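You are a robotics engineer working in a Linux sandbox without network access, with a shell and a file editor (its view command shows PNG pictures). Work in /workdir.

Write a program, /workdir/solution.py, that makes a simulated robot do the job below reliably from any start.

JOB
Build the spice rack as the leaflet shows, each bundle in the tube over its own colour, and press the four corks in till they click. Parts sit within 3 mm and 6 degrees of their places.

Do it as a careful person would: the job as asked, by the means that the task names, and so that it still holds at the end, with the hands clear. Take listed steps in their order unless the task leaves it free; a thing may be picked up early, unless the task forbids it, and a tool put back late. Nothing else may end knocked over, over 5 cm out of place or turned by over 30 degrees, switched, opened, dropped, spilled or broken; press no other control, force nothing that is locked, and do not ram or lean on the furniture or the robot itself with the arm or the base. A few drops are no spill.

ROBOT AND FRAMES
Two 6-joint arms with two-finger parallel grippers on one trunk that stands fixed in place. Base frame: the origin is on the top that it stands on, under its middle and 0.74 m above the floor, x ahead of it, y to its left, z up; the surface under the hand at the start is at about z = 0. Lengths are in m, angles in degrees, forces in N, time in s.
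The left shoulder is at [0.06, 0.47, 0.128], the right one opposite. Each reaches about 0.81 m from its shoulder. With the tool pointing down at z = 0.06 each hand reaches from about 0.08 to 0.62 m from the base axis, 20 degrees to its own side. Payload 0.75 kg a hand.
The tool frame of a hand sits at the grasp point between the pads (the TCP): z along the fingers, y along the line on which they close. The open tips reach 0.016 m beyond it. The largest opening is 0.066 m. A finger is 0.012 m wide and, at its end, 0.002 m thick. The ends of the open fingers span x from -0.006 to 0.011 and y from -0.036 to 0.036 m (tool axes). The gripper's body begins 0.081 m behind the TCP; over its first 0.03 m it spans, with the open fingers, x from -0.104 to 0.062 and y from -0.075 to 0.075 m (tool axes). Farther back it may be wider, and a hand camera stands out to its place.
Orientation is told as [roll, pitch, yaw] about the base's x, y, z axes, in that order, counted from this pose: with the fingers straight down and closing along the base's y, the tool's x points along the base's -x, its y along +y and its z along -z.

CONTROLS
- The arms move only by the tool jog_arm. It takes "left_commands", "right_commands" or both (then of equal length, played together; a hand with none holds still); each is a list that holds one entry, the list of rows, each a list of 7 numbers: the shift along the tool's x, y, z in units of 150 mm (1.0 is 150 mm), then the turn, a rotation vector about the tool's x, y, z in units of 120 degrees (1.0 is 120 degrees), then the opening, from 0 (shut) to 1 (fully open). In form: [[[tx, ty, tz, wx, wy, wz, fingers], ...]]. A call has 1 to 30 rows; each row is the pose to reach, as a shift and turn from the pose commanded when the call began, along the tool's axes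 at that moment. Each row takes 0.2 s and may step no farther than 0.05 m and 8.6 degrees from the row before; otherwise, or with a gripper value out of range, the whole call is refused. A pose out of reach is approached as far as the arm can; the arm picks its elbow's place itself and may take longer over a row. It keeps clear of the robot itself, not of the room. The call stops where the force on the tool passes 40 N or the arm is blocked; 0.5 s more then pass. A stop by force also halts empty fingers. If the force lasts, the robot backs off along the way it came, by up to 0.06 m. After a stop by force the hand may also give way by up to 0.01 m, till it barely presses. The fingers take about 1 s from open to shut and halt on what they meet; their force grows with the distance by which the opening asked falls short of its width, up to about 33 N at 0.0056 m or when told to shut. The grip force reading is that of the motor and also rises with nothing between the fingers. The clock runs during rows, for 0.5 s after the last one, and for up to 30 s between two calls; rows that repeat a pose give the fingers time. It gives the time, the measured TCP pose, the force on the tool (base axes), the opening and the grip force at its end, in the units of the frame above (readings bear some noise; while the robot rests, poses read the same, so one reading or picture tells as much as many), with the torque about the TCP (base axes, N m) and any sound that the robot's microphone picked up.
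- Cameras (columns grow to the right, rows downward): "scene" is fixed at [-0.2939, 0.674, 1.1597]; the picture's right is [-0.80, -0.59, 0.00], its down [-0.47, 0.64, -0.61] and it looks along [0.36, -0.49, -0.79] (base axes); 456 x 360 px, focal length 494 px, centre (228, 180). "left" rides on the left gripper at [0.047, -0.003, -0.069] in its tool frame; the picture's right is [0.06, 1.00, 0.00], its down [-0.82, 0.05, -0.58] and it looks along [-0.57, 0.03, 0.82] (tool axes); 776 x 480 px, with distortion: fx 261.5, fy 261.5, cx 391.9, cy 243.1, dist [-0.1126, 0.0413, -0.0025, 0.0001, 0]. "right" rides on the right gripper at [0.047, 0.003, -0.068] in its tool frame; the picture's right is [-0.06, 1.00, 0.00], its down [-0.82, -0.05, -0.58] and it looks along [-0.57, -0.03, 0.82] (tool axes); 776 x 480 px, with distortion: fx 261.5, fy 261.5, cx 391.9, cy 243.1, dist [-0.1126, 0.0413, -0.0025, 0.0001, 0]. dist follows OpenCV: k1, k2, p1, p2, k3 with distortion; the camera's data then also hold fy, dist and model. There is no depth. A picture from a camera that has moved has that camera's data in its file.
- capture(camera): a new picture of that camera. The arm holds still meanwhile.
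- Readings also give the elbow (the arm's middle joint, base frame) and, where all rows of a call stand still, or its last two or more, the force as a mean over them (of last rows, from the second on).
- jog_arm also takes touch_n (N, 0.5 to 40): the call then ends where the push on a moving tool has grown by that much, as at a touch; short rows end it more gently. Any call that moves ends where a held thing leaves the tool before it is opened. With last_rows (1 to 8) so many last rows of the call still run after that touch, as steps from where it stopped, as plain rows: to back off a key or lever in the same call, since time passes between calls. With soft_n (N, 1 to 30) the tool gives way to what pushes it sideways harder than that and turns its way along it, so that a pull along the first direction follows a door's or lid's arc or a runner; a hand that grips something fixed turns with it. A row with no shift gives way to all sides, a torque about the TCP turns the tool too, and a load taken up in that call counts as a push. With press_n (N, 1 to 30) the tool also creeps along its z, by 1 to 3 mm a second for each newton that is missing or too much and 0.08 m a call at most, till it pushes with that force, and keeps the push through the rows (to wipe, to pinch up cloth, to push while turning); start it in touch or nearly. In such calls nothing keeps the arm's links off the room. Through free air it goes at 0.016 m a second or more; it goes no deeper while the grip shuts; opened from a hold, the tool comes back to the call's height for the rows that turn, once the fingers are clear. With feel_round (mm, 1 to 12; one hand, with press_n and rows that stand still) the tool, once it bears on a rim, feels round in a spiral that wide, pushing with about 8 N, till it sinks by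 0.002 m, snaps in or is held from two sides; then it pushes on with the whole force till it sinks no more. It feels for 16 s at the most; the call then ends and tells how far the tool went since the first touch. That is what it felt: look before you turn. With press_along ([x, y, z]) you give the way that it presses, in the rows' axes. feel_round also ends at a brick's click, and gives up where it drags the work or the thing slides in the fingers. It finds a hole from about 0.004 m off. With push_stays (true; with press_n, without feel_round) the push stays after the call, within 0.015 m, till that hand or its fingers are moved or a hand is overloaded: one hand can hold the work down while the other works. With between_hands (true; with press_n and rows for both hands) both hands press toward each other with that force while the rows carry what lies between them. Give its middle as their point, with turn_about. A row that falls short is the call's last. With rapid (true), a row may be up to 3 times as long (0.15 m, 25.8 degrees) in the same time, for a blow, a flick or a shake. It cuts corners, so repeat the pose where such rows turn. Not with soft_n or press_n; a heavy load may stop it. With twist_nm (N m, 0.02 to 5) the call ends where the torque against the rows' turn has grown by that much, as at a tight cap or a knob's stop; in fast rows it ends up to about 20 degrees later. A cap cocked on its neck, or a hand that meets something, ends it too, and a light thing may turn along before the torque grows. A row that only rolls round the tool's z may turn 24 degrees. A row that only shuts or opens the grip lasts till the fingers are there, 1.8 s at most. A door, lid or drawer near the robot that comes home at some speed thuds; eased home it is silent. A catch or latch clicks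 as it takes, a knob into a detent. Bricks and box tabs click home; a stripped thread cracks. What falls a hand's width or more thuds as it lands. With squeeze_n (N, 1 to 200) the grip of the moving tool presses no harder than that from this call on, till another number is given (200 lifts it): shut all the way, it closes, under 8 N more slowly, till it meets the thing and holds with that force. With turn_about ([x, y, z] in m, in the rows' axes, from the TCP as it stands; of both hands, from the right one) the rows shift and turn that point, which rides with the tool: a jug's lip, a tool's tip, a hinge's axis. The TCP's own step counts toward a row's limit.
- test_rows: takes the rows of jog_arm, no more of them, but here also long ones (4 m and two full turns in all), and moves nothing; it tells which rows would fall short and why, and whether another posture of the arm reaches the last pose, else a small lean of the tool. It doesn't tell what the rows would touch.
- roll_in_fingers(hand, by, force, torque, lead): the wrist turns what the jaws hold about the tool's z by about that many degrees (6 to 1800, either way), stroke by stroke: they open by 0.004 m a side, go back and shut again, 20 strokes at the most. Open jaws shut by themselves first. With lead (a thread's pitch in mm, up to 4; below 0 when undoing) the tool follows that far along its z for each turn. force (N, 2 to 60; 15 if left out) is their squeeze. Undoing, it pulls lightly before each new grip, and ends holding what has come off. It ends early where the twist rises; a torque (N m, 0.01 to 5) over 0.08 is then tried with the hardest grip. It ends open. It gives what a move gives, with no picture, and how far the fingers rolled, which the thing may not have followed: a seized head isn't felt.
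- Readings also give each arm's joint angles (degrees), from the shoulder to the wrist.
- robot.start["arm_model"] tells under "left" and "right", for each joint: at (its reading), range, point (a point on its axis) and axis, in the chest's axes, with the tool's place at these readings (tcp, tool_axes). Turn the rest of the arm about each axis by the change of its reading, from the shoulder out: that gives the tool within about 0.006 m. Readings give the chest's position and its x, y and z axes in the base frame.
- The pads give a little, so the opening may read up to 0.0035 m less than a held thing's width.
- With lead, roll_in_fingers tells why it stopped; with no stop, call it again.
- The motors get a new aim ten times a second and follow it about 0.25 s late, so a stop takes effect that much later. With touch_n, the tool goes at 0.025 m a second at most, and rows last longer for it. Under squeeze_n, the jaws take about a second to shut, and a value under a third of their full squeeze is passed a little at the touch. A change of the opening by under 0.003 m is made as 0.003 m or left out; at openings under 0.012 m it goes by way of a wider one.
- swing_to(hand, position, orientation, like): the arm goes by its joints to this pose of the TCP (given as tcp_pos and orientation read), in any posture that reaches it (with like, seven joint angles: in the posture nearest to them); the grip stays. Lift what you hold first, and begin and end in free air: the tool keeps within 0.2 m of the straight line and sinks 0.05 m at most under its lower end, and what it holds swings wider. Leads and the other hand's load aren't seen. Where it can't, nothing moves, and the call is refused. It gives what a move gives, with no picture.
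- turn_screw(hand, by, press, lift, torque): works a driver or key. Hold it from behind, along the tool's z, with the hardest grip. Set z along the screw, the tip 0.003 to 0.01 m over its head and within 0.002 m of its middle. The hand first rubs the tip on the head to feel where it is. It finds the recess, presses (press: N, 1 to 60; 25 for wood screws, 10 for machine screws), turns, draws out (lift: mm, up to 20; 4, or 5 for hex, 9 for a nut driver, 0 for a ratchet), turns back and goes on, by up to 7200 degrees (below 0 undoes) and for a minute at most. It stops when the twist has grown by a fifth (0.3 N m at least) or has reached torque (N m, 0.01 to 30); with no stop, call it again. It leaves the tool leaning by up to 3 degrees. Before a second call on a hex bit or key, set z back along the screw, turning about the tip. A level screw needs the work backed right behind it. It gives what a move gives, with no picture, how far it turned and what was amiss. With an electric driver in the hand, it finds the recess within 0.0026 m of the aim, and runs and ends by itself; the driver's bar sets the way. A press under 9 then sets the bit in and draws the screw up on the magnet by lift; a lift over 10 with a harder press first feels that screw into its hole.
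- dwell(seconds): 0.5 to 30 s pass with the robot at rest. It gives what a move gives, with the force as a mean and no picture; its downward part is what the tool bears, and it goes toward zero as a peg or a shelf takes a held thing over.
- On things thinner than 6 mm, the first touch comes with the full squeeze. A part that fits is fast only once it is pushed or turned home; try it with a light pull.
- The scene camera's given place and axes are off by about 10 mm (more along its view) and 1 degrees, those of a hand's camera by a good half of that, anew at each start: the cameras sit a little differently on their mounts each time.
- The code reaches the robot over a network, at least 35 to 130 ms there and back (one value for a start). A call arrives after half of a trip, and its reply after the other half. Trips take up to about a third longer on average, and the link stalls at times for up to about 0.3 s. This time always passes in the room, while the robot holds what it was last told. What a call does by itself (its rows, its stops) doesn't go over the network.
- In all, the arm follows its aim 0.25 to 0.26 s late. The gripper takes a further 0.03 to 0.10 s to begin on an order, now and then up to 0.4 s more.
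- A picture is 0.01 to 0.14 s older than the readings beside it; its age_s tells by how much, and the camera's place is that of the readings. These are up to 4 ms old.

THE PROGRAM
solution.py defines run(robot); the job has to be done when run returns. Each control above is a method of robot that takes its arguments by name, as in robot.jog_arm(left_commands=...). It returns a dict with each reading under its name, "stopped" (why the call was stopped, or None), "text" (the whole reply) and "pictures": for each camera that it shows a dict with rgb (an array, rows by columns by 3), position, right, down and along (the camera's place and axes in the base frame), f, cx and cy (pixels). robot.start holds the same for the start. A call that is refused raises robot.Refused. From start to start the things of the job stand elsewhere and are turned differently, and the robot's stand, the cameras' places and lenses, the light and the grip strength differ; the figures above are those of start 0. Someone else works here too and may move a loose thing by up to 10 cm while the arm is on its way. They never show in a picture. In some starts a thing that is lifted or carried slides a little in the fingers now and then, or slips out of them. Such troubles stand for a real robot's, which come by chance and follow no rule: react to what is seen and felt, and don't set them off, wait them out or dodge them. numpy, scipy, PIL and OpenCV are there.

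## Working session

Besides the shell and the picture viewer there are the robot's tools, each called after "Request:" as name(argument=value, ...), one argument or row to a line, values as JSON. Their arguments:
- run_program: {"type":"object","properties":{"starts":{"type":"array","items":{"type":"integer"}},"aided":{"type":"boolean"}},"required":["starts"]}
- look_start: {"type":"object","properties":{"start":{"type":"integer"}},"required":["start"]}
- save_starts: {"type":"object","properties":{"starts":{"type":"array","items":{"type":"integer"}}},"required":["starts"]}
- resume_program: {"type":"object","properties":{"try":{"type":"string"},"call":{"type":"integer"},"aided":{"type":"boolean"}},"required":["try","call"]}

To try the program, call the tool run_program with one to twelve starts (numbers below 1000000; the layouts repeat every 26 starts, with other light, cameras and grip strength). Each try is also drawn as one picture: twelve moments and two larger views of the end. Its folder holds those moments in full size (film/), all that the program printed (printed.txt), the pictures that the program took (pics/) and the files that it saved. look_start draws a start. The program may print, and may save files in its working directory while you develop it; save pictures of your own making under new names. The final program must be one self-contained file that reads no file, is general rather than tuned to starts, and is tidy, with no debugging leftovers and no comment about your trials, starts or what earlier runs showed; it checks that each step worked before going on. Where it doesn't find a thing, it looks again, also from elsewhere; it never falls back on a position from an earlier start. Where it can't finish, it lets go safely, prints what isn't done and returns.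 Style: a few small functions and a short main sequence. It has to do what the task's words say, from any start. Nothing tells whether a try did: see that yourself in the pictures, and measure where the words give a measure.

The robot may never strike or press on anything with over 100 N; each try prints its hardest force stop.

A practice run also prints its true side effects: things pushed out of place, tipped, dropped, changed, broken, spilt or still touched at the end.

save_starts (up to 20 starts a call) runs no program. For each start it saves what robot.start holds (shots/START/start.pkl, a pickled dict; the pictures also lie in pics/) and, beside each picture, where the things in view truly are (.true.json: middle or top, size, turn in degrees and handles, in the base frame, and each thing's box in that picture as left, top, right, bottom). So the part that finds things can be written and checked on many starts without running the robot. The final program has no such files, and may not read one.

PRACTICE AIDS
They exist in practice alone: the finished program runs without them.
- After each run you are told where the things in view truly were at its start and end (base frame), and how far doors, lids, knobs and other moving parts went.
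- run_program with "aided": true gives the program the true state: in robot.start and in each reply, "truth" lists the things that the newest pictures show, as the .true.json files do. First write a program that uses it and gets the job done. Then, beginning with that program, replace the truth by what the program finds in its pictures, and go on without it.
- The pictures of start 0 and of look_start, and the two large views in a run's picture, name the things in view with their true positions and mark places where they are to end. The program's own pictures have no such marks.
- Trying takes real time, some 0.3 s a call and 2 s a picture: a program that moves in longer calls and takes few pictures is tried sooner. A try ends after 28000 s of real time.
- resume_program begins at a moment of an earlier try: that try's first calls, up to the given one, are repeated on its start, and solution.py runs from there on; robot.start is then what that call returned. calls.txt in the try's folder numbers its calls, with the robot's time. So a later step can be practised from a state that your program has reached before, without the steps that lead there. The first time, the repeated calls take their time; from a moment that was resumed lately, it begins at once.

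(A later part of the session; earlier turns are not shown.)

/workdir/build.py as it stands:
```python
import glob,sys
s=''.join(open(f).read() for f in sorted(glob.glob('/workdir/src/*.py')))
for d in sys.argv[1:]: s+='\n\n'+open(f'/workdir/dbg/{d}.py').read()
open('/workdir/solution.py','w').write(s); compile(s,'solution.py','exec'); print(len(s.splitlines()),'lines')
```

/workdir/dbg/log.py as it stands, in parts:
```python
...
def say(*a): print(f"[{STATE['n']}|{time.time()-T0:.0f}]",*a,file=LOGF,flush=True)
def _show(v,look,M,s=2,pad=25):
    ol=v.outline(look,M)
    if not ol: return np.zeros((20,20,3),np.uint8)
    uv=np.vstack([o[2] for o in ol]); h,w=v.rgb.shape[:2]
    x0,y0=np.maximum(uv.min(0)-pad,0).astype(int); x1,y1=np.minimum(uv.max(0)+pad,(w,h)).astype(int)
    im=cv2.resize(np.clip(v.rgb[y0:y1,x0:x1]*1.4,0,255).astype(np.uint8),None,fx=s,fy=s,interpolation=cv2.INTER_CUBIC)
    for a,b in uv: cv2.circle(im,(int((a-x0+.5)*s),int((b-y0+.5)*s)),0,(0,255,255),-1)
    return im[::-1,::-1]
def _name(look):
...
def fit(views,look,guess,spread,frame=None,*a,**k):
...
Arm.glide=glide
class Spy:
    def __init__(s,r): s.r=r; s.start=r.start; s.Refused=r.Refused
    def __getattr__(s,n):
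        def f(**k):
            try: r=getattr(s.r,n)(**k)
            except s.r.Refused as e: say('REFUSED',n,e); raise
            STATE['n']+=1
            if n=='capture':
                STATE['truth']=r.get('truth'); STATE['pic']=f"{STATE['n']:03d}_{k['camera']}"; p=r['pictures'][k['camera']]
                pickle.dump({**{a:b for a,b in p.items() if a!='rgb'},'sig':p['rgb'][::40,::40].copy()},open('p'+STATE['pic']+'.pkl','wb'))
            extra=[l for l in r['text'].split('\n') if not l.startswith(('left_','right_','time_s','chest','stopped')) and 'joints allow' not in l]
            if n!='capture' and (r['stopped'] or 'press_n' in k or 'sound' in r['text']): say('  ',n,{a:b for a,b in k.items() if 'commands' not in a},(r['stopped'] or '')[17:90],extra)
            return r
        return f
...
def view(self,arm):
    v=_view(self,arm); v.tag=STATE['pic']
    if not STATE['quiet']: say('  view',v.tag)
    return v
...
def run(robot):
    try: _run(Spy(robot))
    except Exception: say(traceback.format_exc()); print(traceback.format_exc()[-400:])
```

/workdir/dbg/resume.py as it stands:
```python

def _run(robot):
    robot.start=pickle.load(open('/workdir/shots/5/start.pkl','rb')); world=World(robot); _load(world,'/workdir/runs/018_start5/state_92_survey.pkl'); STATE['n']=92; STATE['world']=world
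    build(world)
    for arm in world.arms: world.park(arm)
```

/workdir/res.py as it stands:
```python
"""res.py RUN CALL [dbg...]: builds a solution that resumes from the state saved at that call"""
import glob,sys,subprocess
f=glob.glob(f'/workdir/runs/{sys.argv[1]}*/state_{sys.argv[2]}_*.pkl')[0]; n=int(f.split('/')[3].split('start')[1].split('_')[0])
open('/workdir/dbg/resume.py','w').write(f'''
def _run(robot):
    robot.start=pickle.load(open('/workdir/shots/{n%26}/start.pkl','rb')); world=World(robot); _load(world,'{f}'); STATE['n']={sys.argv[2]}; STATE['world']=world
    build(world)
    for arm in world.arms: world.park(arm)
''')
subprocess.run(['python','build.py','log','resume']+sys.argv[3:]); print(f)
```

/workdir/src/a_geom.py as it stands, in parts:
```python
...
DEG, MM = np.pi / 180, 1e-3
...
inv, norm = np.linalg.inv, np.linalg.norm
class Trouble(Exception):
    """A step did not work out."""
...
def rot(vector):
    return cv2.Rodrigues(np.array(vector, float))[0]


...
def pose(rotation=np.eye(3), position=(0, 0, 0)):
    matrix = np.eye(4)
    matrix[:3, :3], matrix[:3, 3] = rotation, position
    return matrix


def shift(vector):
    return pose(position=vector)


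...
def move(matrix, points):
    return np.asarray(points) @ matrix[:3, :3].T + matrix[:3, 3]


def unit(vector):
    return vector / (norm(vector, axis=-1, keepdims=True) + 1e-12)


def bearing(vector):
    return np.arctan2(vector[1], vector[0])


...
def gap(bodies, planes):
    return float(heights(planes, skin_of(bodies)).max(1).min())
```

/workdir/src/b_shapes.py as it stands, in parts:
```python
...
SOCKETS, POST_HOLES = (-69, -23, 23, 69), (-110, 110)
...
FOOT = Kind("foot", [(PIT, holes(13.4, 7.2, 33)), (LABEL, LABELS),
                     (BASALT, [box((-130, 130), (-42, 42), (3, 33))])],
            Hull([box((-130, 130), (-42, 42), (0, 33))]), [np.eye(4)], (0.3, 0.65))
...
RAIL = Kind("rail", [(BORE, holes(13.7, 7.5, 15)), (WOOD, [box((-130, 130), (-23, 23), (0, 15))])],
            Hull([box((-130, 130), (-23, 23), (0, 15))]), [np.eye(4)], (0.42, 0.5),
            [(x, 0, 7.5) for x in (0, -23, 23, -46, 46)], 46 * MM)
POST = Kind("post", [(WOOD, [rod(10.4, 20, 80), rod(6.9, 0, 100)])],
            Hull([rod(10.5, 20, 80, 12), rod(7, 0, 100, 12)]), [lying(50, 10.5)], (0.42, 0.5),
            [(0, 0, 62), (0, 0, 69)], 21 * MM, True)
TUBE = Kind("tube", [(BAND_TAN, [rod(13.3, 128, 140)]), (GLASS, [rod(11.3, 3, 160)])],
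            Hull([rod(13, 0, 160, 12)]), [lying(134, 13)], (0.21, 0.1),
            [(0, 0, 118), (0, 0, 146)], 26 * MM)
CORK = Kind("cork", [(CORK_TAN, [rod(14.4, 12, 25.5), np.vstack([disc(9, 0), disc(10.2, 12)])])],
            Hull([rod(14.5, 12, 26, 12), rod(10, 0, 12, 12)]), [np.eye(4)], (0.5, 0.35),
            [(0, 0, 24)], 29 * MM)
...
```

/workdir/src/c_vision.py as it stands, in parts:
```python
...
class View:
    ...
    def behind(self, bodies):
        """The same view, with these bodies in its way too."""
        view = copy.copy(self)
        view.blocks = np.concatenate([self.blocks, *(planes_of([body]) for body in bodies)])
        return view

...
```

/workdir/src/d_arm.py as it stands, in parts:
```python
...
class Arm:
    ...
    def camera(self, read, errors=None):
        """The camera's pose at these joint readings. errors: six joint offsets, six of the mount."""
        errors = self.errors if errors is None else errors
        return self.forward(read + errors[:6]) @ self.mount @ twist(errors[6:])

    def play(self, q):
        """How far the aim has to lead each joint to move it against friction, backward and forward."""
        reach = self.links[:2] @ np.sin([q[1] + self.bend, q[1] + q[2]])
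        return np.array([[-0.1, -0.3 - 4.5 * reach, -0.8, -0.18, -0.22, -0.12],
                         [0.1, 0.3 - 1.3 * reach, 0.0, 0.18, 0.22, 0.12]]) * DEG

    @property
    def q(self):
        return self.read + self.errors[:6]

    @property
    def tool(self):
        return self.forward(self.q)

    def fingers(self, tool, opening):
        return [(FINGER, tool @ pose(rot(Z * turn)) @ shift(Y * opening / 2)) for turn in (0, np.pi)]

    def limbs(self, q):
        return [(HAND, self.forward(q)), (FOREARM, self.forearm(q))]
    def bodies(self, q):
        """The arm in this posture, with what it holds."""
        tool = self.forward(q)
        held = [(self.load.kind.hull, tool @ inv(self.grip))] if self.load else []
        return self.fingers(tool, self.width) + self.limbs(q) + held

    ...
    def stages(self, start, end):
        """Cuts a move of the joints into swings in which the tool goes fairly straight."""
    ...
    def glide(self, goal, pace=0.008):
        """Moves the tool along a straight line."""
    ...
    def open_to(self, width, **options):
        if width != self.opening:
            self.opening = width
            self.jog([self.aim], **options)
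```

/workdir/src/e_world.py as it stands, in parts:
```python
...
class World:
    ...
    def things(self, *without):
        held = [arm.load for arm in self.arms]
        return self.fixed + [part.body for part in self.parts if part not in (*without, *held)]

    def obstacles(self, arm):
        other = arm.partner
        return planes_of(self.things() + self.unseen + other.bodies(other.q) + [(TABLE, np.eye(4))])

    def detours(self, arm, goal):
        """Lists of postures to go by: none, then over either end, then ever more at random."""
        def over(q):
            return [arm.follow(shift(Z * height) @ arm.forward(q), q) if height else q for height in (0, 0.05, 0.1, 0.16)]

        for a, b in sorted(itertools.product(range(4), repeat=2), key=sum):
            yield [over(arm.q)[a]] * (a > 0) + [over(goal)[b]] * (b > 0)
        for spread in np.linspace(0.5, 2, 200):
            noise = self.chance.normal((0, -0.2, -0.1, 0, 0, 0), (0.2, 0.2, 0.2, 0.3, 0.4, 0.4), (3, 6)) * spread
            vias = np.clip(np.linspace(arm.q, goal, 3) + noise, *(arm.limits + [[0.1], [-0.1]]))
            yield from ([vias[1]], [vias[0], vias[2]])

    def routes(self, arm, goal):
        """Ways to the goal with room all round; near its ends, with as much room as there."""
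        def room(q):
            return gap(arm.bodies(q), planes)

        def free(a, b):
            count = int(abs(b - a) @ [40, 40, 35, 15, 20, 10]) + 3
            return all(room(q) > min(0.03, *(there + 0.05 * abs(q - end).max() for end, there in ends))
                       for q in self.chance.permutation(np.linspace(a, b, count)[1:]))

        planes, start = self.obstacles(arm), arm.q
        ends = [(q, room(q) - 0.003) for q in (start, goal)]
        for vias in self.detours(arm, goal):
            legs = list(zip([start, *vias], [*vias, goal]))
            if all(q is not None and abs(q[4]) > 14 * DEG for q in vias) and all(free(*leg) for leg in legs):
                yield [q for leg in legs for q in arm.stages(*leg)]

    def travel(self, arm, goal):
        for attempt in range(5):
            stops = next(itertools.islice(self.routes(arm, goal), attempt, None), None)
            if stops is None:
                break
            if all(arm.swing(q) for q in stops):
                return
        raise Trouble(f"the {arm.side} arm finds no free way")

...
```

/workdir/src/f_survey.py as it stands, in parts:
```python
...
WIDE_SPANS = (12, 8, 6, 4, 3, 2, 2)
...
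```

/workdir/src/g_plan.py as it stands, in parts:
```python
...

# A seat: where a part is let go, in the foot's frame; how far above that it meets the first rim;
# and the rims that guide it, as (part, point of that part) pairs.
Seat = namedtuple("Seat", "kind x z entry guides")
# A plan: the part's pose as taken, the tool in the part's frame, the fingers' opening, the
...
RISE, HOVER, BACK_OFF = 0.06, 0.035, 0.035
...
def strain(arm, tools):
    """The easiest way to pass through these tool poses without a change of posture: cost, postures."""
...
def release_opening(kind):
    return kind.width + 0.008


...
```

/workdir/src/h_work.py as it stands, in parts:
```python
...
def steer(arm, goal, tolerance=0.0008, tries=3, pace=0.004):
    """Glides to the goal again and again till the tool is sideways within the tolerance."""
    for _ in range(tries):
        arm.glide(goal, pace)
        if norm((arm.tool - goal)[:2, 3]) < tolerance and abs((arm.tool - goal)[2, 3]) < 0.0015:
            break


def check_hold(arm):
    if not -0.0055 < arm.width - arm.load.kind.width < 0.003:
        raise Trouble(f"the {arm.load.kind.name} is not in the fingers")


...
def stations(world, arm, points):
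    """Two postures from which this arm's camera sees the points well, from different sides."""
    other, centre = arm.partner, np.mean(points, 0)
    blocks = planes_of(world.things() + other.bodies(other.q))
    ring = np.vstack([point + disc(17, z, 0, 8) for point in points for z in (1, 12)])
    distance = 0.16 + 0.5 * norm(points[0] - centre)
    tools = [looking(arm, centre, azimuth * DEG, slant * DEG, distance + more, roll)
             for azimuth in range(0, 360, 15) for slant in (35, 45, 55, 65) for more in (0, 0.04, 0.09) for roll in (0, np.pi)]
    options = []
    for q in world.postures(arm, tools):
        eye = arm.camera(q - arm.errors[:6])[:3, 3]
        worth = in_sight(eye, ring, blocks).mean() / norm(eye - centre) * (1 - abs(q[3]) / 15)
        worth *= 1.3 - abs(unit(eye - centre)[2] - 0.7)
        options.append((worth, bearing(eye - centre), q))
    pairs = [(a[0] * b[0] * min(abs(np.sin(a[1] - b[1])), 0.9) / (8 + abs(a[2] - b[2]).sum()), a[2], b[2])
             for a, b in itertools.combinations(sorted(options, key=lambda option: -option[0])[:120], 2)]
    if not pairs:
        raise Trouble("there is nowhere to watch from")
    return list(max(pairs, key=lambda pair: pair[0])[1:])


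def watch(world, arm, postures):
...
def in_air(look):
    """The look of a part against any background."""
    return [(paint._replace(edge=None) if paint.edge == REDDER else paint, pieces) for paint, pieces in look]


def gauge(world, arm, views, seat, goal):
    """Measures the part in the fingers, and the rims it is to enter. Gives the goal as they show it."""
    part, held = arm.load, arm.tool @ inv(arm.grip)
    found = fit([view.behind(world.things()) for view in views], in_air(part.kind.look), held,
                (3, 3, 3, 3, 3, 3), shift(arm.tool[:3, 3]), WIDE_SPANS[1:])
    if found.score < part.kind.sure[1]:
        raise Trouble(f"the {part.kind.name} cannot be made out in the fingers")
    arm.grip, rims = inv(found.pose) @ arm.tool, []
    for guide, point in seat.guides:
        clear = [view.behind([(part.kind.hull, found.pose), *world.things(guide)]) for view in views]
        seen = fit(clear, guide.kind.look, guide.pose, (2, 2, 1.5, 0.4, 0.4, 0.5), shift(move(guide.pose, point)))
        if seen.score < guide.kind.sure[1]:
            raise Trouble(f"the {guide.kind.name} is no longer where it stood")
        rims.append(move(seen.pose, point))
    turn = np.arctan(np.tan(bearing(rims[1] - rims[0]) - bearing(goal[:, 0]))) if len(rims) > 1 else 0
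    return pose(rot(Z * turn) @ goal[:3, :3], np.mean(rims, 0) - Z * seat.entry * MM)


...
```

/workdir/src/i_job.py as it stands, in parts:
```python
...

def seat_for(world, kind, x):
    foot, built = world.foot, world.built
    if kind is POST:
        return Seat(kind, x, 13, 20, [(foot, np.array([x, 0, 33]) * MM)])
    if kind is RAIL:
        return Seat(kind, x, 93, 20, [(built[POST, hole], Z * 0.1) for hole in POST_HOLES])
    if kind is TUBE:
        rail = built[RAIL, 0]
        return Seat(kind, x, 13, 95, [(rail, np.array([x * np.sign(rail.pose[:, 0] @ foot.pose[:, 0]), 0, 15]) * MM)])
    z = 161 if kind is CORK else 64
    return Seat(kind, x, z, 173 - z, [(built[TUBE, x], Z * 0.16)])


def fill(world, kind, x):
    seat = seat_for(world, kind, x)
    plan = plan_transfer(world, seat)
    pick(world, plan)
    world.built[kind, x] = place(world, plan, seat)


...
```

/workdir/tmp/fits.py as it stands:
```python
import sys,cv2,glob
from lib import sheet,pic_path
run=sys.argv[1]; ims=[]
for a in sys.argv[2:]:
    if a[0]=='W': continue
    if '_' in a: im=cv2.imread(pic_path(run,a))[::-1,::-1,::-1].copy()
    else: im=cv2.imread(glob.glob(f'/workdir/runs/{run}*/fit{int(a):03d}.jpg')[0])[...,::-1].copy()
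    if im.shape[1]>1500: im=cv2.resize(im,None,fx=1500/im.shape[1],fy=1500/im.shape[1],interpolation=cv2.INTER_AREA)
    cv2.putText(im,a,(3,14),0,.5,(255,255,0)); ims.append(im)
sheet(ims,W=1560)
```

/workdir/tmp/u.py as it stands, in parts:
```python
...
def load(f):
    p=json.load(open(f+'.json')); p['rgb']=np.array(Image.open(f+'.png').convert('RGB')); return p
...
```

```bash
cd /workdir; python - <<'EOF'
import re
s=open('src/h_work.py').read()
s=s[:s.index('def gauge(')]
s+='''def measure_held(world, arm, views):
    """Finds how the part sits in the fingers."""
    kind = arm.load.kind
    found = fit([view.behind(world.things()) for view in views], in_air(kind.look), arm.held,
                (3, 3, 3, 3, 3, 3), shift(arm.tool[:3, 3]), WIDE_SPANS[1:])
    if found.score < kind.sure[1]:
        raise Trouble(f"the {kind.name} cannot be made out in the fingers")
    arm.grip = inv(found.pose) @ arm.tool


def measure_gate(world, arm, views, gate, goal):
    """The goal, put right by where the pictures show the gate's rims."""
    rims = []
    for guide, point in gate.rims:
        clear = [view.behind([(arm.load.kind.hull, arm.held), *world.things(guide)]) for view in views]
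        sway = 0.4 if guide.kind is FOOT else 1
        seen = fit(clear, guide.kind.look, guide.pose, (2, 2, 1.5, sway, sway, 0.5), shift(move(guide.pose, point)))
        if seen.score < guide.kind.sure[1]:
            raise Trouble(f"the {guide.kind.name} is no longer where it stood")
        rims.append(move(seen.pose, point))
    turn = np.arctan(np.tan(bearing(rims[1] - rims[0]) - bearing(goal[:, 0]))) if len(rims) > 1 else 0
    return pose(rot(Z * turn) @ goal[:3, :3], np.mean(rims, 0) - Z * gate.height)


def tool_over(arm, goal, height, lean=0, aside=0):
    """The tool's pose with the part over its goal, leaning and shifted toward one finger."""
    side = unit((goal @ arm.grip)[:3, 1] * (1, 1, 0))
    aside *= -1 if arm.load.kind is RAIL else 1
    return pose(rot(np.cross(Z, side) * lean) @ goal[:3, :3], goal[:3, 3] + Z * height + side * aside) @ arm.grip


def lower(arm, goal, height, pace=0.003):
    """Lowers the upright part to this height over its goal. Tells whether it got there."""
    while (now := (arm.held - goal)[2, 3]) > max(height, 0) + 0.002:
        target = max(now - 0.012, height)
        arm.glide(tool_over(arm, goal, target), pace)
        if (arm.held - goal)[2, 3] > max(target, 0) + 0.6 * (now - target):
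            return False
    return True


def peck(arm, gate, goal):
    """One try at the gate. A leaning part dips its low edge in first and is then set upright."""
    slide = 0.4 * (gate.lean > 0)
    for height in (0.009, 0.006, 0.004, -0.004):
        arm.glide(tool_over(arm, goal, gate.height + height, gate.lean, -slide * (height + 0.003)), 0.002)
    if gate.lean and (arm.held - goal)[2, 3] < gate.height + 0.001:
        arm.glide(tool_over(arm, goal, gate.height - 0.008), 0.002)
    return (arm.held - goal)[2, 3] < gate.height - 0.002


def pass_gate(world, arm, gate, goal, down_to):
    """Eases the held part through the gate; where it lands on a rim, lifts it and measures anew."""
    posts = None
    for _ in range(12):
        steer(arm, tool_over(arm, goal, gate.height + 0.013, gate.lean, -0.006 * (gate.lean > 0)), 0.002)
        check_hold(arm)
        posts = posts or stations(world, arm.partner, [move(guide.pose, point) for guide, point in gate.rims])
        views = watch(world, arm.partner, posts)
        measure_held(world, arm, views)
        goal = measure_gate(world, arm, views, gate, goal)
        if peck(arm, gate, goal) and lower(arm, goal, down_to):
            if down_to > 0:
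                return goal, posts
            measure_held(world, arm, watch(world, arm.partner, posts))
            if abs((arm.held - goal)[2, 3]) < 0.003 and arm.held[2, 2] > np.cos(4 * DEG):
                return goal, posts
        arm.glide(shift(Z * (gate.height + 0.008 - (arm.held - goal)[2, 3])) @ arm.tool, 0.004)
    raise Trouble(f"the {arm.load.kind.name} does not go in")


def place(world, plan, seat):
    arm, part, goal = plan.arm, plan.part, plan.goal
    tools = [tool_over(arm, goal, seat.gates[0].height + HOVER), tool_over(arm, goal, 0)]
    world.travel(arm, strain(arm, [*tools, tools[1] @ shift(-Z * BACK_OFF)])[1][0])
    for gate, down_to in zip(seat.gates, [gate.height + 0.013 for gate in seat.gates[1:]] + [-0.002]):
        goal, posts = pass_gate(world, arm, gate, goal, down_to)
    arm.open_to(release_opening(part.kind))
    part.pose, part.home, arm.load = goal, True, None
    arm.glide(arm.tool @ shift(-Z * BACK_OFF))
    arm.glide(shift(Z * 0.03) @ arm.tool)
    views = watch(world, arm.partner, posts)
    fit([view.behind(world.things(part)) for view in views], in_air(part.kind.look), part.pose, (2, 2, 2, 2, 2, 1), shift(part.middle))
    return part
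'''
open('src/h_work.py','w').write(s)

s=open('src/d_arm.py').read()
s=s.replace('''    def fingers(self, tool, opening):''','''    @property
    def held(self):
        return self.tool @ inv(self.grip)

    def fingers(self, tool, opening):''')
open('src/d_arm.py','w').write(s)

s=open('src/g_plan.py').read()
s=s.replace('''# A seat: where a part is let go, in the foot's frame; how far above that it meets the first rim;
# and the rims that guide it, as (part, point of that part) pairs.
Seat = namedtuple("Seat", "kind x z entry guides")''','''# A seat: where a part is let go, in the foot's frame, and the gates on its way down to there.
Seat = namedtuple("Seat", "kind x z gates")
# A gate: how far above the seat the part meets it, its rims as (part, point of that part), and
# how far the part leans as it enters.
Gate = namedtuple("Gate", "height rims lean")''')
s=s.replace("seat.entry * MM)","seat.gates[0].height)")
open('src/g_plan.py','w').write(s)

s=open('src/i_job.py').read()
a=s.index('def seat_for'); b=s.index('def fill')
s=s[:a]+'''LEAN = 8 * DEG


def seat_for(world, kind, x):
    foot, built = world.foot, world.built
    in_foot = [(foot, np.array([x, 0, 33]) * MM)]
    if kind is POST:
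        return Seat(kind, x, 13, [Gate(0.02, in_foot, LEAN)])
    if kind is RAIL:
        return Seat(kind, x, 93, [Gate(0.02, [(built[POST, hole], Z * 0.1) for hole in POST_HOLES], LEAN)])
    if kind is TUBE:
        rail = built[RAIL, 0]
        in_rail = [(rail, np.array([x * np.sign(rail.pose[:, 0] @ foot.pose[:, 0]), 0, 15]) * MM)]
        return Seat(kind, x, 13, [Gate(0.095, in_rail, LEAN), Gate(0.02, in_foot, 0)])
    z = 163 if kind is CORK else 64
    return Seat(kind, x, z, [Gate((173 - z) * MM, [(built[TUBE, x], Z * 0.16)], 0)])


'''+s[b:]
open('src/i_job.py','w').write(s)

s=open('dbg/log.py').read()
s=s.replace("class Spy:",'''_peck=peck
def peck(arm,gate,goal):
    r=_peck(arm,gate,goal); say('PECK',arm.load.kind.name,'%.0f'%(gate.height*1000),r,((arm.held-goal)[:3,3]-Z*gate.height)*1000); return r
_lower=lower
def lower(arm,goal,h,*a):
    r=_lower(arm,goal,h,*a); say('LOWER',r,(arm.held-goal)[:3,3]*1000); return r
class Spy:''')
open('dbg/log.py','w').write(s)
EOF
python res.py 018 92
```

```text
1295 lines
/workdir/runs/018_start5/state_92_survey.pkl
```

Request:
resume_program(
  try="018_start5",
  call=92,
  aided=true,
)

```text
start 5: the program ran to its end; ended at 273 s after 82 calls; force stops 0; side effects: rack post2 is still touched; picture: runs/022_start5/film.png
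truly, at the start (base frame, m): basalt foot middle [0.298, -0.024, 0.017], turned -90.0 degrees; rack post middle [0.222, 0.263, 0.011], turned 19.0 degrees; rack post middle [0.231, -0.408, 0.011], turned -127.0 degrees; rack rail middle [0.328, 0.302, 0.008], turned 78.0 degrees; spice tube middle [0.215, -0.28, 0.013], turned 90.0 degrees; spice tube middle [0.215, -0.24, 0.013], turned 90.0 degrees; spice tube middle [0.2, -0.191, 0.013], turned 92.0 degrees; spice tube middle [0.395, -0.28, 0.013], turned 90.0 degrees; vanilla bundle middle [0.194, -0.326, 0.008], turned 82.0 degrees; cinnamon bundle middle [0.378, -0.2, 0.008], turned 91.0 degrees; lemongrass bundle middle [0.385, -0.236, 0.008], turned 88.0 degrees; vetiver bundle middle [0.384, -0.334, 0.008], turned 85.0 degrees; tube cork middle [0.32, -0.427, 0.013], turned 164.0 degrees; tube cork middle [0.49, -0.339, 0.013], turned 28.0 degrees; tube cork middle [0.404, 0.051, 0.013], turned 105.0 degrees; tube cork middle [0.213, 0.012, 0.013], turned -54.0 degrees
truly, at the end (base frame, m): basalt foot middle [0.298, -0.024, 0.017], turned -90.0 degrees; rack post middle [0.297, 0.086, 0.063], turned 27.0 degrees; rack post middle [0.298, -0.133, 0.094], turned 1.0 degrees; rack rail middle [0.328, 0.302, 0.008], turned 78.0 degrees; spice tube middle [0.215, -0.28, 0.013], turned 90.0 degrees; spice tube middle [0.215, -0.24, 0.013], turned 90.0 degrees; spice tube middle [0.2, -0.191, 0.013], turned 92.0 degrees; spice tube middle [0.395, -0.28, 0.013], turned 90.0 degrees; vanilla bundle middle [0.194, -0.326, 0.008], turned 82.0 degrees; cinnamon bundle middle [0.378, -0.2, 0.008], turned 91.0 degrees; lemongrass bundle middle [0.385, -0.236, 0.008], turned 88.0 degrees; vetiver bundle middle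 [0.384, -0.334, 0.008], turned 85.0 degrees; tube cork middle [0.32, -0.427, 0.013], turned 164.0 degrees; tube cork middle [0.49, -0.339, 0.013], turned 28.0 degrees; tube cork middle [0.404, 0.051, 0.013], turned 105.0 degrees; tube cork middle [0.213, 0.012, 0.013], turned -54.0 degrees
to)
                  ~~~~~~~~~^^^^^^^^^^^^^^^^^^^^^^^^^^^^^^^^^
  File "solution.py", line 1127, in pass_gate
    views = watch(world, arm.partner, posts)
  File "solution.py", line 1059, in watch
    world.travel(arm, q)
    ~~~~~~~~~~~~^^^^^^^^
  File "solution.py", line 690, in travel
    raise Trouble(f"the {arm.side} arm finds no free way")
<run_path>.Trouble: the left arm finds no free way
```

```bash
cd /workdir; grep -v "glide\|view\|stations\|plan_tr\|] fill\|] pick\|] place" runs/022_start5/log.txt | cut -c1-170 | head -90
```

```text
[92|1] plan post -110 left cost 1.1 open 37 from [223.5 260.9  10.1] above [-56.   3. 117.   4.  74.  13.] toolz [ 4.9 -8.3 -2.6] toolx [-1.3  2.2 -9.7] grip [-8.   0.  7
[94|4]   fit#1 post 0.92 d [ 0.3  1.1 -0. ] [-0.  -0.   0.1] sd [0.1 0.2 0.3 0.1 0.1 0.1]
[104|20] eyes [array([  58.8, -119.4,   86.3]), array([-61.4, -65.1, 135.4])]
[111|34]   fit#2 post 0.93 d [0.7 0.2 1.9] [-0.1 -0.1 -0.2] sd [0.3 0.3 0.1 0.4 0.2 2.7]
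[111|34]   fit#3 foot 0.91 d [ 0.4 -0.4  0. ] [-0.2 -0.  -0.1] sd [0.1 0.1 0.1 0.1 0.1 0.1]
[116|40] PECK post 20 True [ 0.1  0.3 -9.2]
[117|42] LOWER True [-0.   0.   1.4]
[122|49]   fit#4 post 0.86 d [-0.1  0.5 -1.2] [-0.1 -0.4 -1.2] sd [0.3 0.2 0.2 0.2 0.2 2.7]
[130|57]   fit#5 post 0.89 d [-0.   0.5 -0.4] [ 0.  -0.4  0. ] sd [0.1 0.1 0.2 0.2 0.2 1. ]
[130|58] plan post 110 right cost 1.7 open 37 from [ 236.3 -408.4   10. ] above [  4. -14. 137.  10.  69.  36.] toolz [ 9.7  0.1 -2.6] toolx [-2.6 -0.  -9.7] grip [-8.1 -
[138|67]   fit#6 post 0.92 d [-0.5  0.7 -0.1] [-0.  -0.  -0.1] sd [0.1 0.1 0.3 0.1 0.1 0.1]
[146|78] eyes [array([ 59.4,  86.1, 133.6]), array([-91.4, 186.7, 138.4])]
[154|95]   fit#7 post 0.93 d [ 0.7 -0.1  2.2] [ 0.3 -0.1 -0.1] sd [0.3 0.5 0.3 0.4 0.5 2.8]
[154|95]   fit#8 foot 0.94 d [0.5 0.6 0.2] [ 0.1 -0.3  0.1] sd [0.1 0.1 0.1 0.1 0.1 0. ]
[158|99] PECK post 20 False [1.4 4.1 1.3]
[166|112]   fit#9 post 0.96 d [-0.3  0.3 -0.6] [-0.4  0.4 -0.3] sd [0.3 0.6 0.3 0.5 0.5 2.7]
[166|112]   fit#10 foot 0.93 d [ 0.2  0.3 -0.4] [ 0.2 -0.3  0. ] sd [0.1 0.1 0.1 0.1 0.1 0. ]
[171|119] PECK post 20 False [ 2.2  1.1 -0.6]
[174|132] Traceback (most recent call last):
  File "solution.py", line 1287, in run
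    try: _run(Spy(robot))
         ~~~~^^^^^^^^^^^^
  File "solution.py", line 1294, in _run
    build(world)
    ~~~~~^^^^^^^
  File "solution.py", line 1194, in build
    fill(world, kind, x)
    ~~~~^^^^^^^^^^^^^^^^
  File "solution.py", line 1234, in w
    try: r=fn(*a,**k)
           ~~^^^^^^^^
  File "solution.py", line 1179, in fill
    world.built[kind, x] = place(world, plan, seat)
                           ~~~~~^^^^^^^^^^^^^^^^^^^
  File "solution.py", line 1234, in w
    try: r=fn(*a,**k)
           ~~^^^^^^^^
  File "solution.py", line 1145, in place
    goal, posts = pass_gate(world, arm, gate, goal, down_to)
                  ~~~~~~~~~^^^^^^^^^^^^^^^^^^^^^^^^^^^^^^^^^
  File "solution.py", line 1127, in pass_gate
  File "solution.py", line 1059, in watch
    world.travel(arm, q)
    ~~~~~~~~~~~~^^^^^^^^
  File "solution.py", line 690, in travel
    raise Trouble(f"the {arm.side} arm finds no free way")
<run_path>.Trouble: the left arm finds no free way
```

```bash
cd /workdir; grep  "glide\|PECK\|REF" runs/022_start5/log.txt | cut -c1-170 | sed -n '5,15p;22,60p'; cd tmp; python fits.py 022 7 8 9 10
```

```text
[112|35]   glide l z110.6 err [-0.1 -0.2 -1. ] [-0.1  0.  -0.2] tip [-0.2 -0.4 -0.9] z 41.1 lead [-0.2 -0.3  0.2 -0.6 -0.2  0.4] w19.5 
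[113|36]   glide l z107.6 err [ 0.3  0.9 -1.6] [0.2 0.3 0.3] tip [-0.   1.2 -1.6] z 37.4 lead [ 0.1 -0.1  0.1 -0.3 -0.5  0.4] w19.5 
[114|37]   glide l z105.6 err [ 0.1 -0.2  0.1] [0.1 0.1 0.2] tip [ 0.  -0.   0.1] z 37.1 lead [ 0.3  0.1 -0.7  0.6 -0.8 -0.3] w19.5 
[115|38]   glide l z97.6 err [-0.5 -0.4  1.6] [-0.3 -0.4 -0.2] tip [-0.1 -0.8  1.6] z 30.6 lead [ 0.2  0.1 -0.1  0.4 -0.3 -0.3] w19.5 
[116|40]   glide l z94.2 err [ 0.3  0.1 -1.2] [0.2 0.2 0. ] tip [ 0.1  0.3 -1.2] z 23.8 lead [-0.1 -0.   0.1 -0.2 -0.4  0.2] w19.5 
[116|40] PECK post 20 True [ 0.1  0.3 -9.2]
[117|42]   glide l z80.9 err [-0.2 -0.   2.6] [ 0.  -0.2  0.1] tip [-0.   0.   2.6] z 14.4 lead [ 0.   0.5  0.   0.2 -0.9 -0.2] w19.5 
[124|51]   glide l z92.3 err [-1.3 -0.9 -0.9] [-0.1  0.1 -0.1]  lead [ 0.5 -1.6  0.1  0.8 -0.6 -0.3] w29.5 
[125|52]   glide l z121.5 err [-0.2  0.3  2.4] [ 0.  -0.1 -0.2]  lead [ 0.3 -1.  -0.8  0.3 -0.4 -0.1] w29.5 
[140|68]   glide r z48.4 err [ 0.8 -0.7  1.1] [-0.1 -0.2  0. ]  lead [ 0.1  0.3  0.1  0.5 -0.3 -0.2] w36.9 
[141|70]   glide r z18.4 err [-1.   0.9 -0.4] [0.2 0.2 0. ]  lead [ 0.   0.2  0.   0.3 -0.4 -0.1] w36.9 
[158|99] PECK post 20 False [1.4 4.1 1.3]
[159|100]   glide r z109.4 err [-1.7  0.7 -1.8] [ 0.1  0.1 -0.1] tip [-1.8  0.9 -1.9] z 39.3 lead [-0.2 -2.2 -0.6 -0.1  0.1 -0.4] w19.5 
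[160|101]   glide r z114.5 err [-0.2  1.4 -0. ] [ 0.1  0.4 -0.2] tip [-0.7  1.5 -0.1] z 46.1 lead [-0.2 -2.3  0.5 -0.3 -0.1 -0.1] w19.5 
[167|113]   glide r z110.5 err [-0.7 -0.1 -1.2] [ 0.   0.5 -0.2] tip [-1.4 -0.1 -1.3] z 40.4 lead [ 0.1 -0.1  0.2 -0.8  0.5  0.3] w19.5 
[168|114]   glide r z107.5 err [0.4 3.  0.9] [ 0.2 -0.3  0.3] tip [0.8 3.2 0.9] z 39.5 lead [-0.1 -0.3 -0.4 -0.4  0.5  0.3] w19.5 
[169|115]   glide r z105.5 err [ 0.5  1.  -0.7] [ 0.5  0.2 -0.1] tip [ 0.3  1.6 -0.8] z 35.9 lead [ 0.2 -0.3  0.2  0.1 -0.  -0.1] w19.5 
[170|116]   glide r z97.5 err [1.1 0.4 4.7] [ 0.  -0.2  0. ] tip [1.4 0.5 4.7] z 33.4 lead [ 0.3  0.4 -0.6 -0.1  0.1  0.8] w19.5 
[171|119]   glide r z94.2 err [ 1.5 -0.   7.3] [ 1.  -0.5 -0.2] tip [2.2 1.1 7.4] z 32.0 lead [ 0.1 -1.   0.1  0.  -0.6  0.7] w19.5 
[171|119] PECK post 20 False [ 2.2  1.1 -0.6]
[172|120]   glide r z110.1 err [ 0.   1.1 -2. ] [0.1 0.1 0.1] tip [-0.1  1.2 -2. ] z 38.6 lead [ 0.1 -2.2 -0.7  0.3  0.4 -0.4] w19.5 
[173|121]   glide r z114.5 err [-0.   0.1 -0.7] [ 0.1  0.3 -0.2] tip [-0.4  0.2 -0.8] z 44.8 lead [ 0.1 -0.2 -0.7 -0.   0.5 -0.4] w19.5 
```

View /workdir/tmp/m.png

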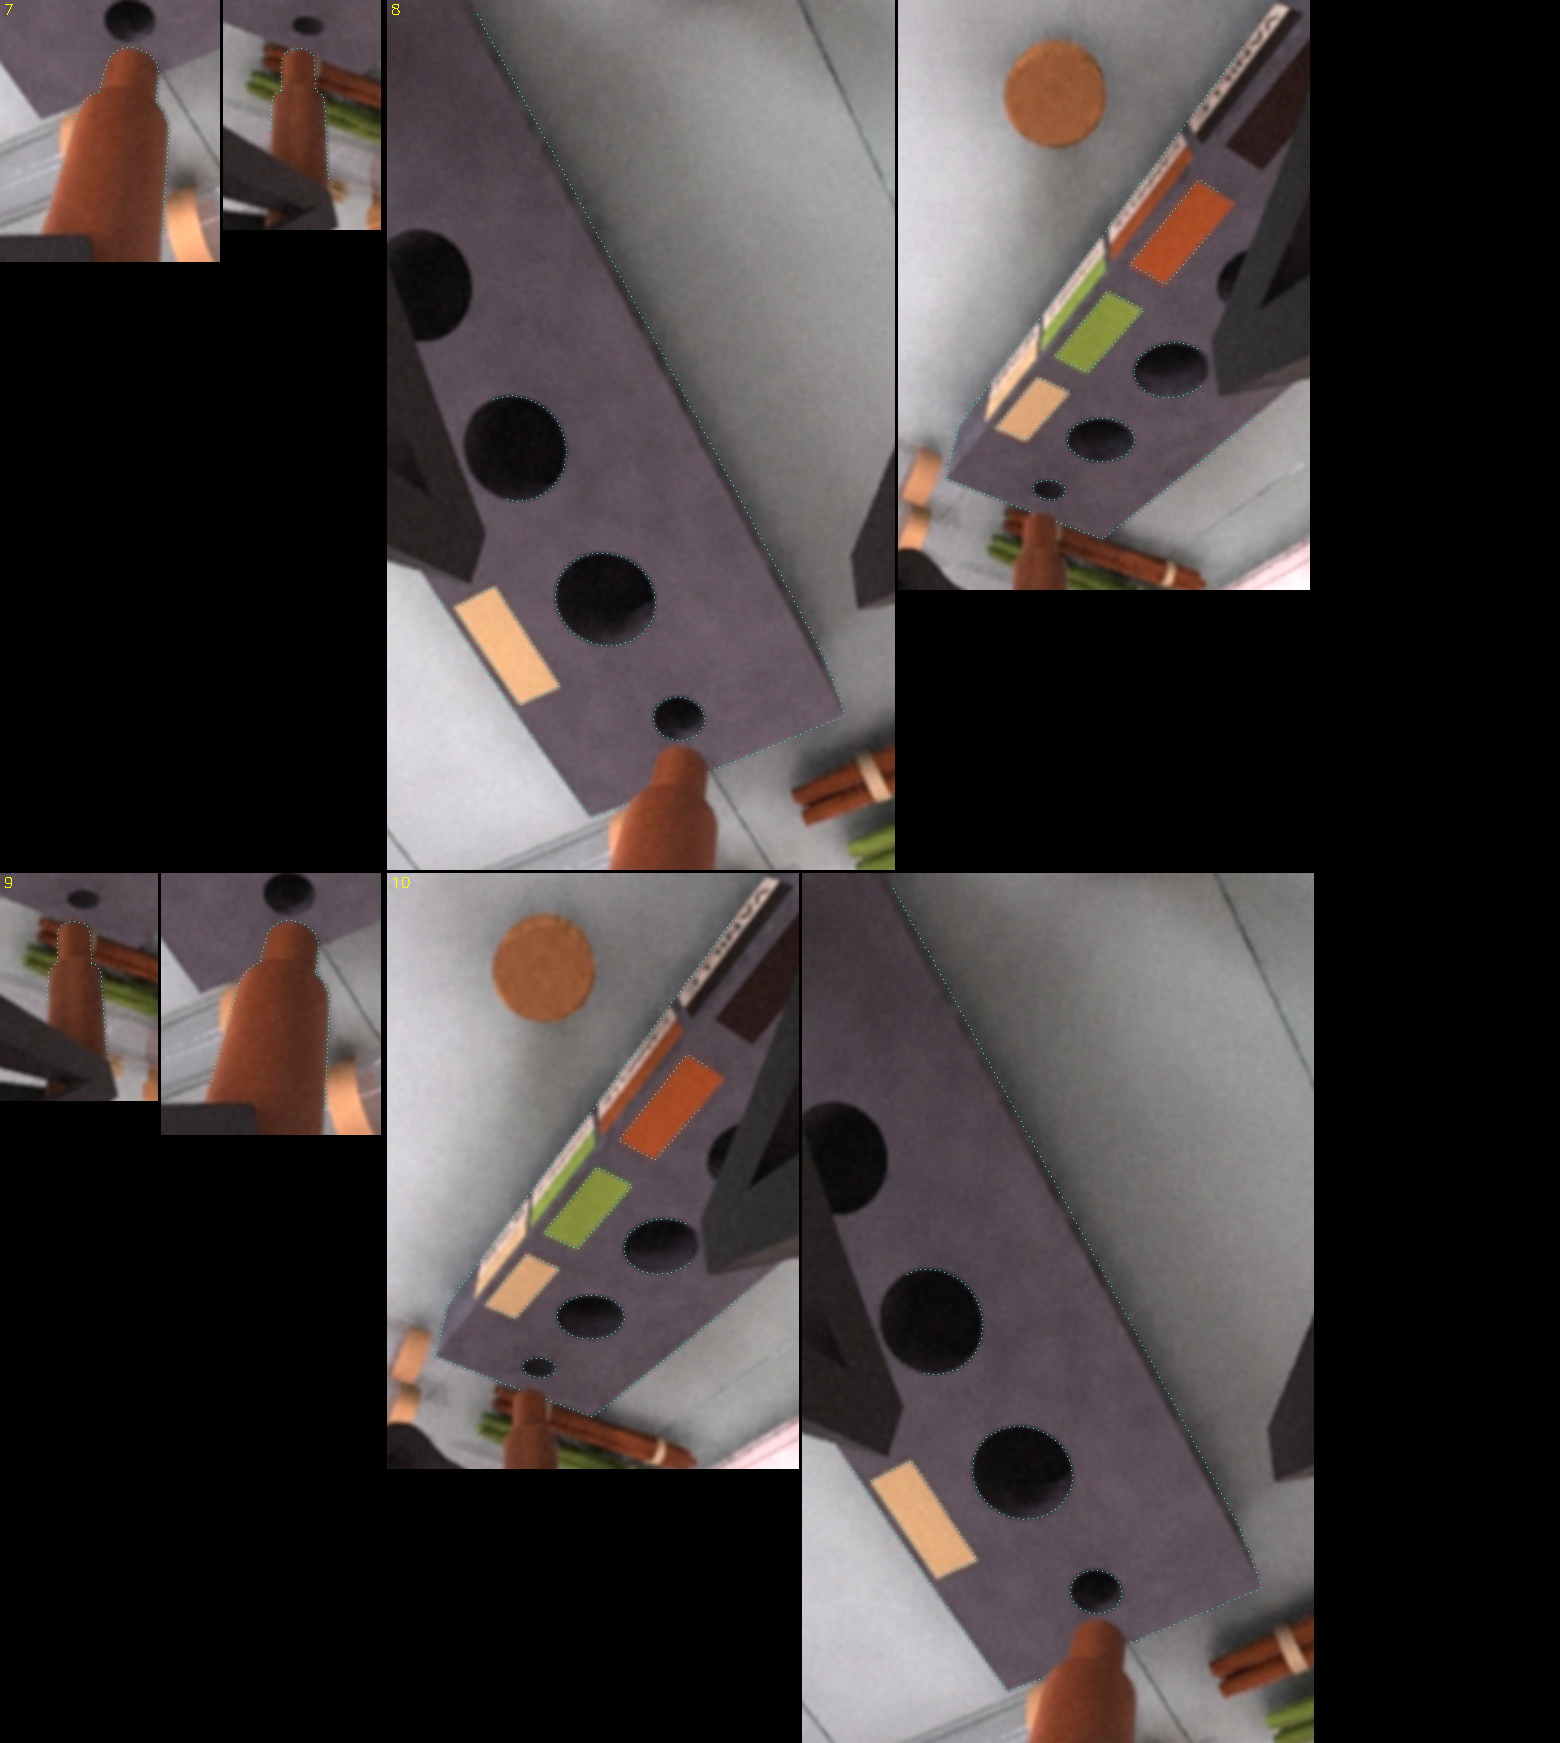

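```bash
cd /workdir; python - <<'EOF'
s=open('src/e_world.py').read()
a=s.index('    def routes('); b=s.index('    def travel(')
s=s[:a]+'''    def clear_way(self, arm, stops, planes, margin=0.03):
        """Whether the way by these postures has room all round; near its ends, as much as there."""
        def room(q):
            return gap(arm.bodies(q), planes)

        ends = [(q, room(q) - 0.003) for q in (stops[0], stops[-1])]
        way = np.vstack([np.linspace(a, b, int(abs(b - a) @ [40, 40, 35, 15, 20, 10]) + 3)[1:]
                         for a, b in zip(stops, stops[1:])])
        return all(room(q) > min(margin, *(there + margin * abs(q - end).max() for end, there in ends))
                   for q in self.chance.permutation(way))

    def routes(self, arm, goal):
        planes = self.obstacles(arm)
        for margin in (0.03, 0.015):
            for vias in self.detours(arm, goal):
                stops = [arm.q, *vias, goal]
                if all(q is not None and abs(q[4]) > 14 * DEG for q in vias) \\
                        and self.clear_way(arm, stops, planes, margin):
                    yield [q for leg in zip(stops, stops[1:]) for q in arm.stages(*leg)]

'''+s[b:]
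s=s.replace("np.linspace(0.5, 2, 200)","np.linspace(0.4, 2, 100)")
open('src/e_world.py','w').write(s)

s=open('src/h_work.py').read()
s=s.replace('''    if not pairs:
        raise Trouble("there is nowhere to watch from")
    return list(max(pairs, key=lambda pair: pair[0])[1:])
''','''    if not pairs:
        raise Trouble("there is nowhere to watch from")
    pairs, planes = sorted(pairs, key=lambda pair: -pair[0])[:150], world.obstacles(arm)
    return next((pair for pair in pairs if world.clear_way(arm, pair[1:], planes)), pairs[0])[1:]
''')
s=s.replace('''    for height in (0.009, 0.006, 0.004, -0.004):
        arm.glide(tool_over(arm, goal, gate.height + height, gate.lean, -slide * (height + 0.003)), 0.002)
''','''    for height in (0.009, 0.007, 0.006, 0.005, 0.0045, 0.004, 0.0035, 0.003):
        tool = tool_over(arm, goal, gate.height + height, gate.lean, -slide * 0.007)
        arm.glide(tool, 0.002)
        if height < 0.0065 and norm((arm.held - tool @ inv(arm.grip))[:2, 3]) < 0.0006:
            break
    arm.glide(tool_over(arm, goal, gate.height - 0.004, gate.lean), 0.002)
''')
open('src/h_work.py','w').write(s)
s=open('dbg/log.py').read()
s=s.replace("print(traceback.format_exc()[-400:])","print(traceback.format_exc()[-100:])")
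s=s.replace("    return im[::-1,::-1]","    return im[::-1,::-1] if v.camera[2,1]>0 else im")
open('dbg/log.py','w').write(s)
EOF
cat > lg.sh <<'EOF'
#!/bin/bash
# compact view of a run's log
grep -v "glide\|  view\|stations\|plan_tr\|] fill\|] pick$\|] place$\|eyes\|^ " runs/$1*/log.txt | sed 's/ sd \[.*//; s/ above \[[^]]*\]//; s/  */ /g' | cut -c1-${2:-150}
EOF
chmod +x lg.sh; ls runs/022_start5/state*; python res.py 022 130
```

```text
runs/022_start5/state_130_placed.pkl
1303 lines
/workdir/runs/022_start5/state_130_placed.pkl
```

Request:
resume_program(
  try="022_start5",
  call=130,
  aided=true,
)

```text
start 5: the program ran to its end; ended at 333 s after 98 calls; force stops 0; side effects: rack rail is still touched; picture: runs/023_start5/film.png
truly, at the start (base frame, m): basalt foot middle [0.298, -0.024, 0.017], turned -90.0 degrees; rack post middle [0.222, 0.263, 0.011], turned 19.0 degrees; rack post middle [0.231, -0.408, 0.011], turned -127.0 degrees; rack rail middle [0.328, 0.302, 0.008], turned 78.0 degrees; spice tube middle [0.215, -0.28, 0.013], turned 90.0 degrees; spice tube middle [0.215, -0.24, 0.013], turned 90.0 degrees; spice tube middle [0.2, -0.191, 0.013], turned 92.0 degrees; spice tube middle [0.395, -0.28, 0.013], turned 90.0 degrees; vanilla bundle middle [0.194, -0.326, 0.008], turned 82.0 degrees; cinnamon bundle middle [0.378, -0.2, 0.008], turned 91.0 degrees; lemongrass bundle middle [0.385, -0.236, 0.008], turned 88.0 degrees; vetiver bundle middle [0.384, -0.334, 0.008], turned 85.0 degrees; tube cork middle [0.32, -0.427, 0.013], turned 164.0 degrees; tube cork middle [0.49, -0.339, 0.013], turned 28.0 degrees; tube cork middle [0.404, 0.051, 0.013], turned 105.0 degrees; tube cork middle [0.213, 0.012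, 0.013], turned -54.0 degrees
truly, at the end (base frame, m): basalt foot middle [0.298, -0.024, 0.017], turned -90.0 degrees; rack post middle [0.297, 0.086, 0.063], turned 22.0 degrees; rack post middle [0.299, -0.134, 0.063], turned -4.0 degrees; rack rail middle [0.304, -0.024, 0.132], turned -91.0 degrees; spice tube middle [0.215, -0.28, 0.013], turned 90.0 degrees; spice tube middle [0.215, -0.24, 0.013], turned 90.0 degrees; spice tube middle [0.2, -0.191, 0.013], turned 92.0 degrees; spice tube middle [0.395, -0.28, 0.013], turned 90.0 degrees; cinnamon bundle middle [0.378, -0.2, 0.008], turned 91.0 degrees; lemongrass bundle middle [0.385, -0.236, 0.008], turned 88.0 degrees; vetiver bundle middle [0.384, -0.334, 0.008], turned 85.0 degrees; tube cork middle [0.32, -0.427, 0.013], turned 164.0 degrees; tube cork middle [0.49, -0.339, 0.013], turned 28.0 degrees; tube cork middle [0.404, 0.051, 0.013], turned 105.0 degrees; tube cork middle [0.213, 0.012, 0.013], turned -54.0 degrees; spice rack leaflet middle [0.568, -0.03, 0.133], turned -90.0 degrees
 cannot be made out in the fingers")
<run_path>.Trouble: the rail cannot be made out in the fingers
```

```bash
cd /workdir; ./lg.sh 023 | head -120
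```

```text
[130|50] plan post 110 right cost 1.7 open 37 from [ 236.3 -408.4 10. ] toolz [ 9.7 0.1 -2.6] toolx [-2.6 -0. -9.7] grip [-8.1 -0. 71.2]
[136|59] fit#1 post 0.94 d [-0.4 0.9 -0. ] [-0. -0. -0.1]
[152|83] fit#2 post 0.90 d [-0.3 -1.2 -2.4] [-0.7 0.3 -0.3]
[152|83] fit#3 foot 0.99 d [ 0.2 -0.1 -0.8] [0.1 0.1 0.1]
[161|94] PECK post 20 False [ 2.3 1.8 -0. ]
[166|100] fit#4 post 0.89 d [ 0.4 -0.1 0.2] [-0.6 1.2 -0.2]
[166|101] fit#5 foot 0.90 d [ 0.1 -0.1 -0.6] [0.1 0.1 0.1]
[172|109] PECK post 20 True [ 0.1 -0.9 -7.9]
[173|111] LOWER True [ 0.2 -0.9 -0.1]
[176|115] fit#6 post 0.89 d [ 0.1 0.1 -0.1] [-0.2 1. -0. ]
[182|121] fit#7 post 0.95 d [-0.4 -0.5 -0.3] [-0.3 -0.2 0. ]
[182|122] plan rail 0 left cost 1.3 open 62 from [329.5 302.3 7.8] toolz [ 0. -2.6 -9.7] toolx [-0.1 9.7 -2.6] grip [-2.9 -0. 18.3]
[188|130] fit#8 rail 0.92 d [-0.2 0.3 0.5] [ 0.1 -0. 0. ]
[205|158] fit#9 rail 0.84 d [ 0.1 0.5 -3.4] [ 0.3 1.2 -0.4]
[205|158] fit#10 post 0.92 d [ 0.5 1.3 -2.3] [ 0.1 -0.1 -0. ]
[205|158] fit#11 post 0.78 d [-0.3 -0.3 -0.3] [ 0.1 -0.3 0. ]
[210|166] PECK rail 20 False [-0.4 -0.2 1.6]
[216|175] fit#12 rail 0.85 d [ 0.8 0.3 -0.5] [ 1.1 -0.3 0.1]
[216|175] fit#13 post 0.86 d [ 0.2 1.1 -1.6] [ 0. -0.1 -0. ]
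[216|175] fit#14 post 0.81 d [ 0.2 -0. -0.8] [ 0. -0.2 0. ]
[221|183] PECK rail 20 True [-0.6 0.3 -5.7]
[222|185] LOWER False [ 0.4 -3. 12.1]
[228|196] fit#15 rail 0.21 d [ 8.5 3.9 -3. ] [1.5 1.3 1. ]
[228|196] place TROUBLE the rail cannot be made out in the fingers
[228|196] Traceback (most recent call last):
<run_path>.Trouble: the rail cannot be made out in the fingers
```

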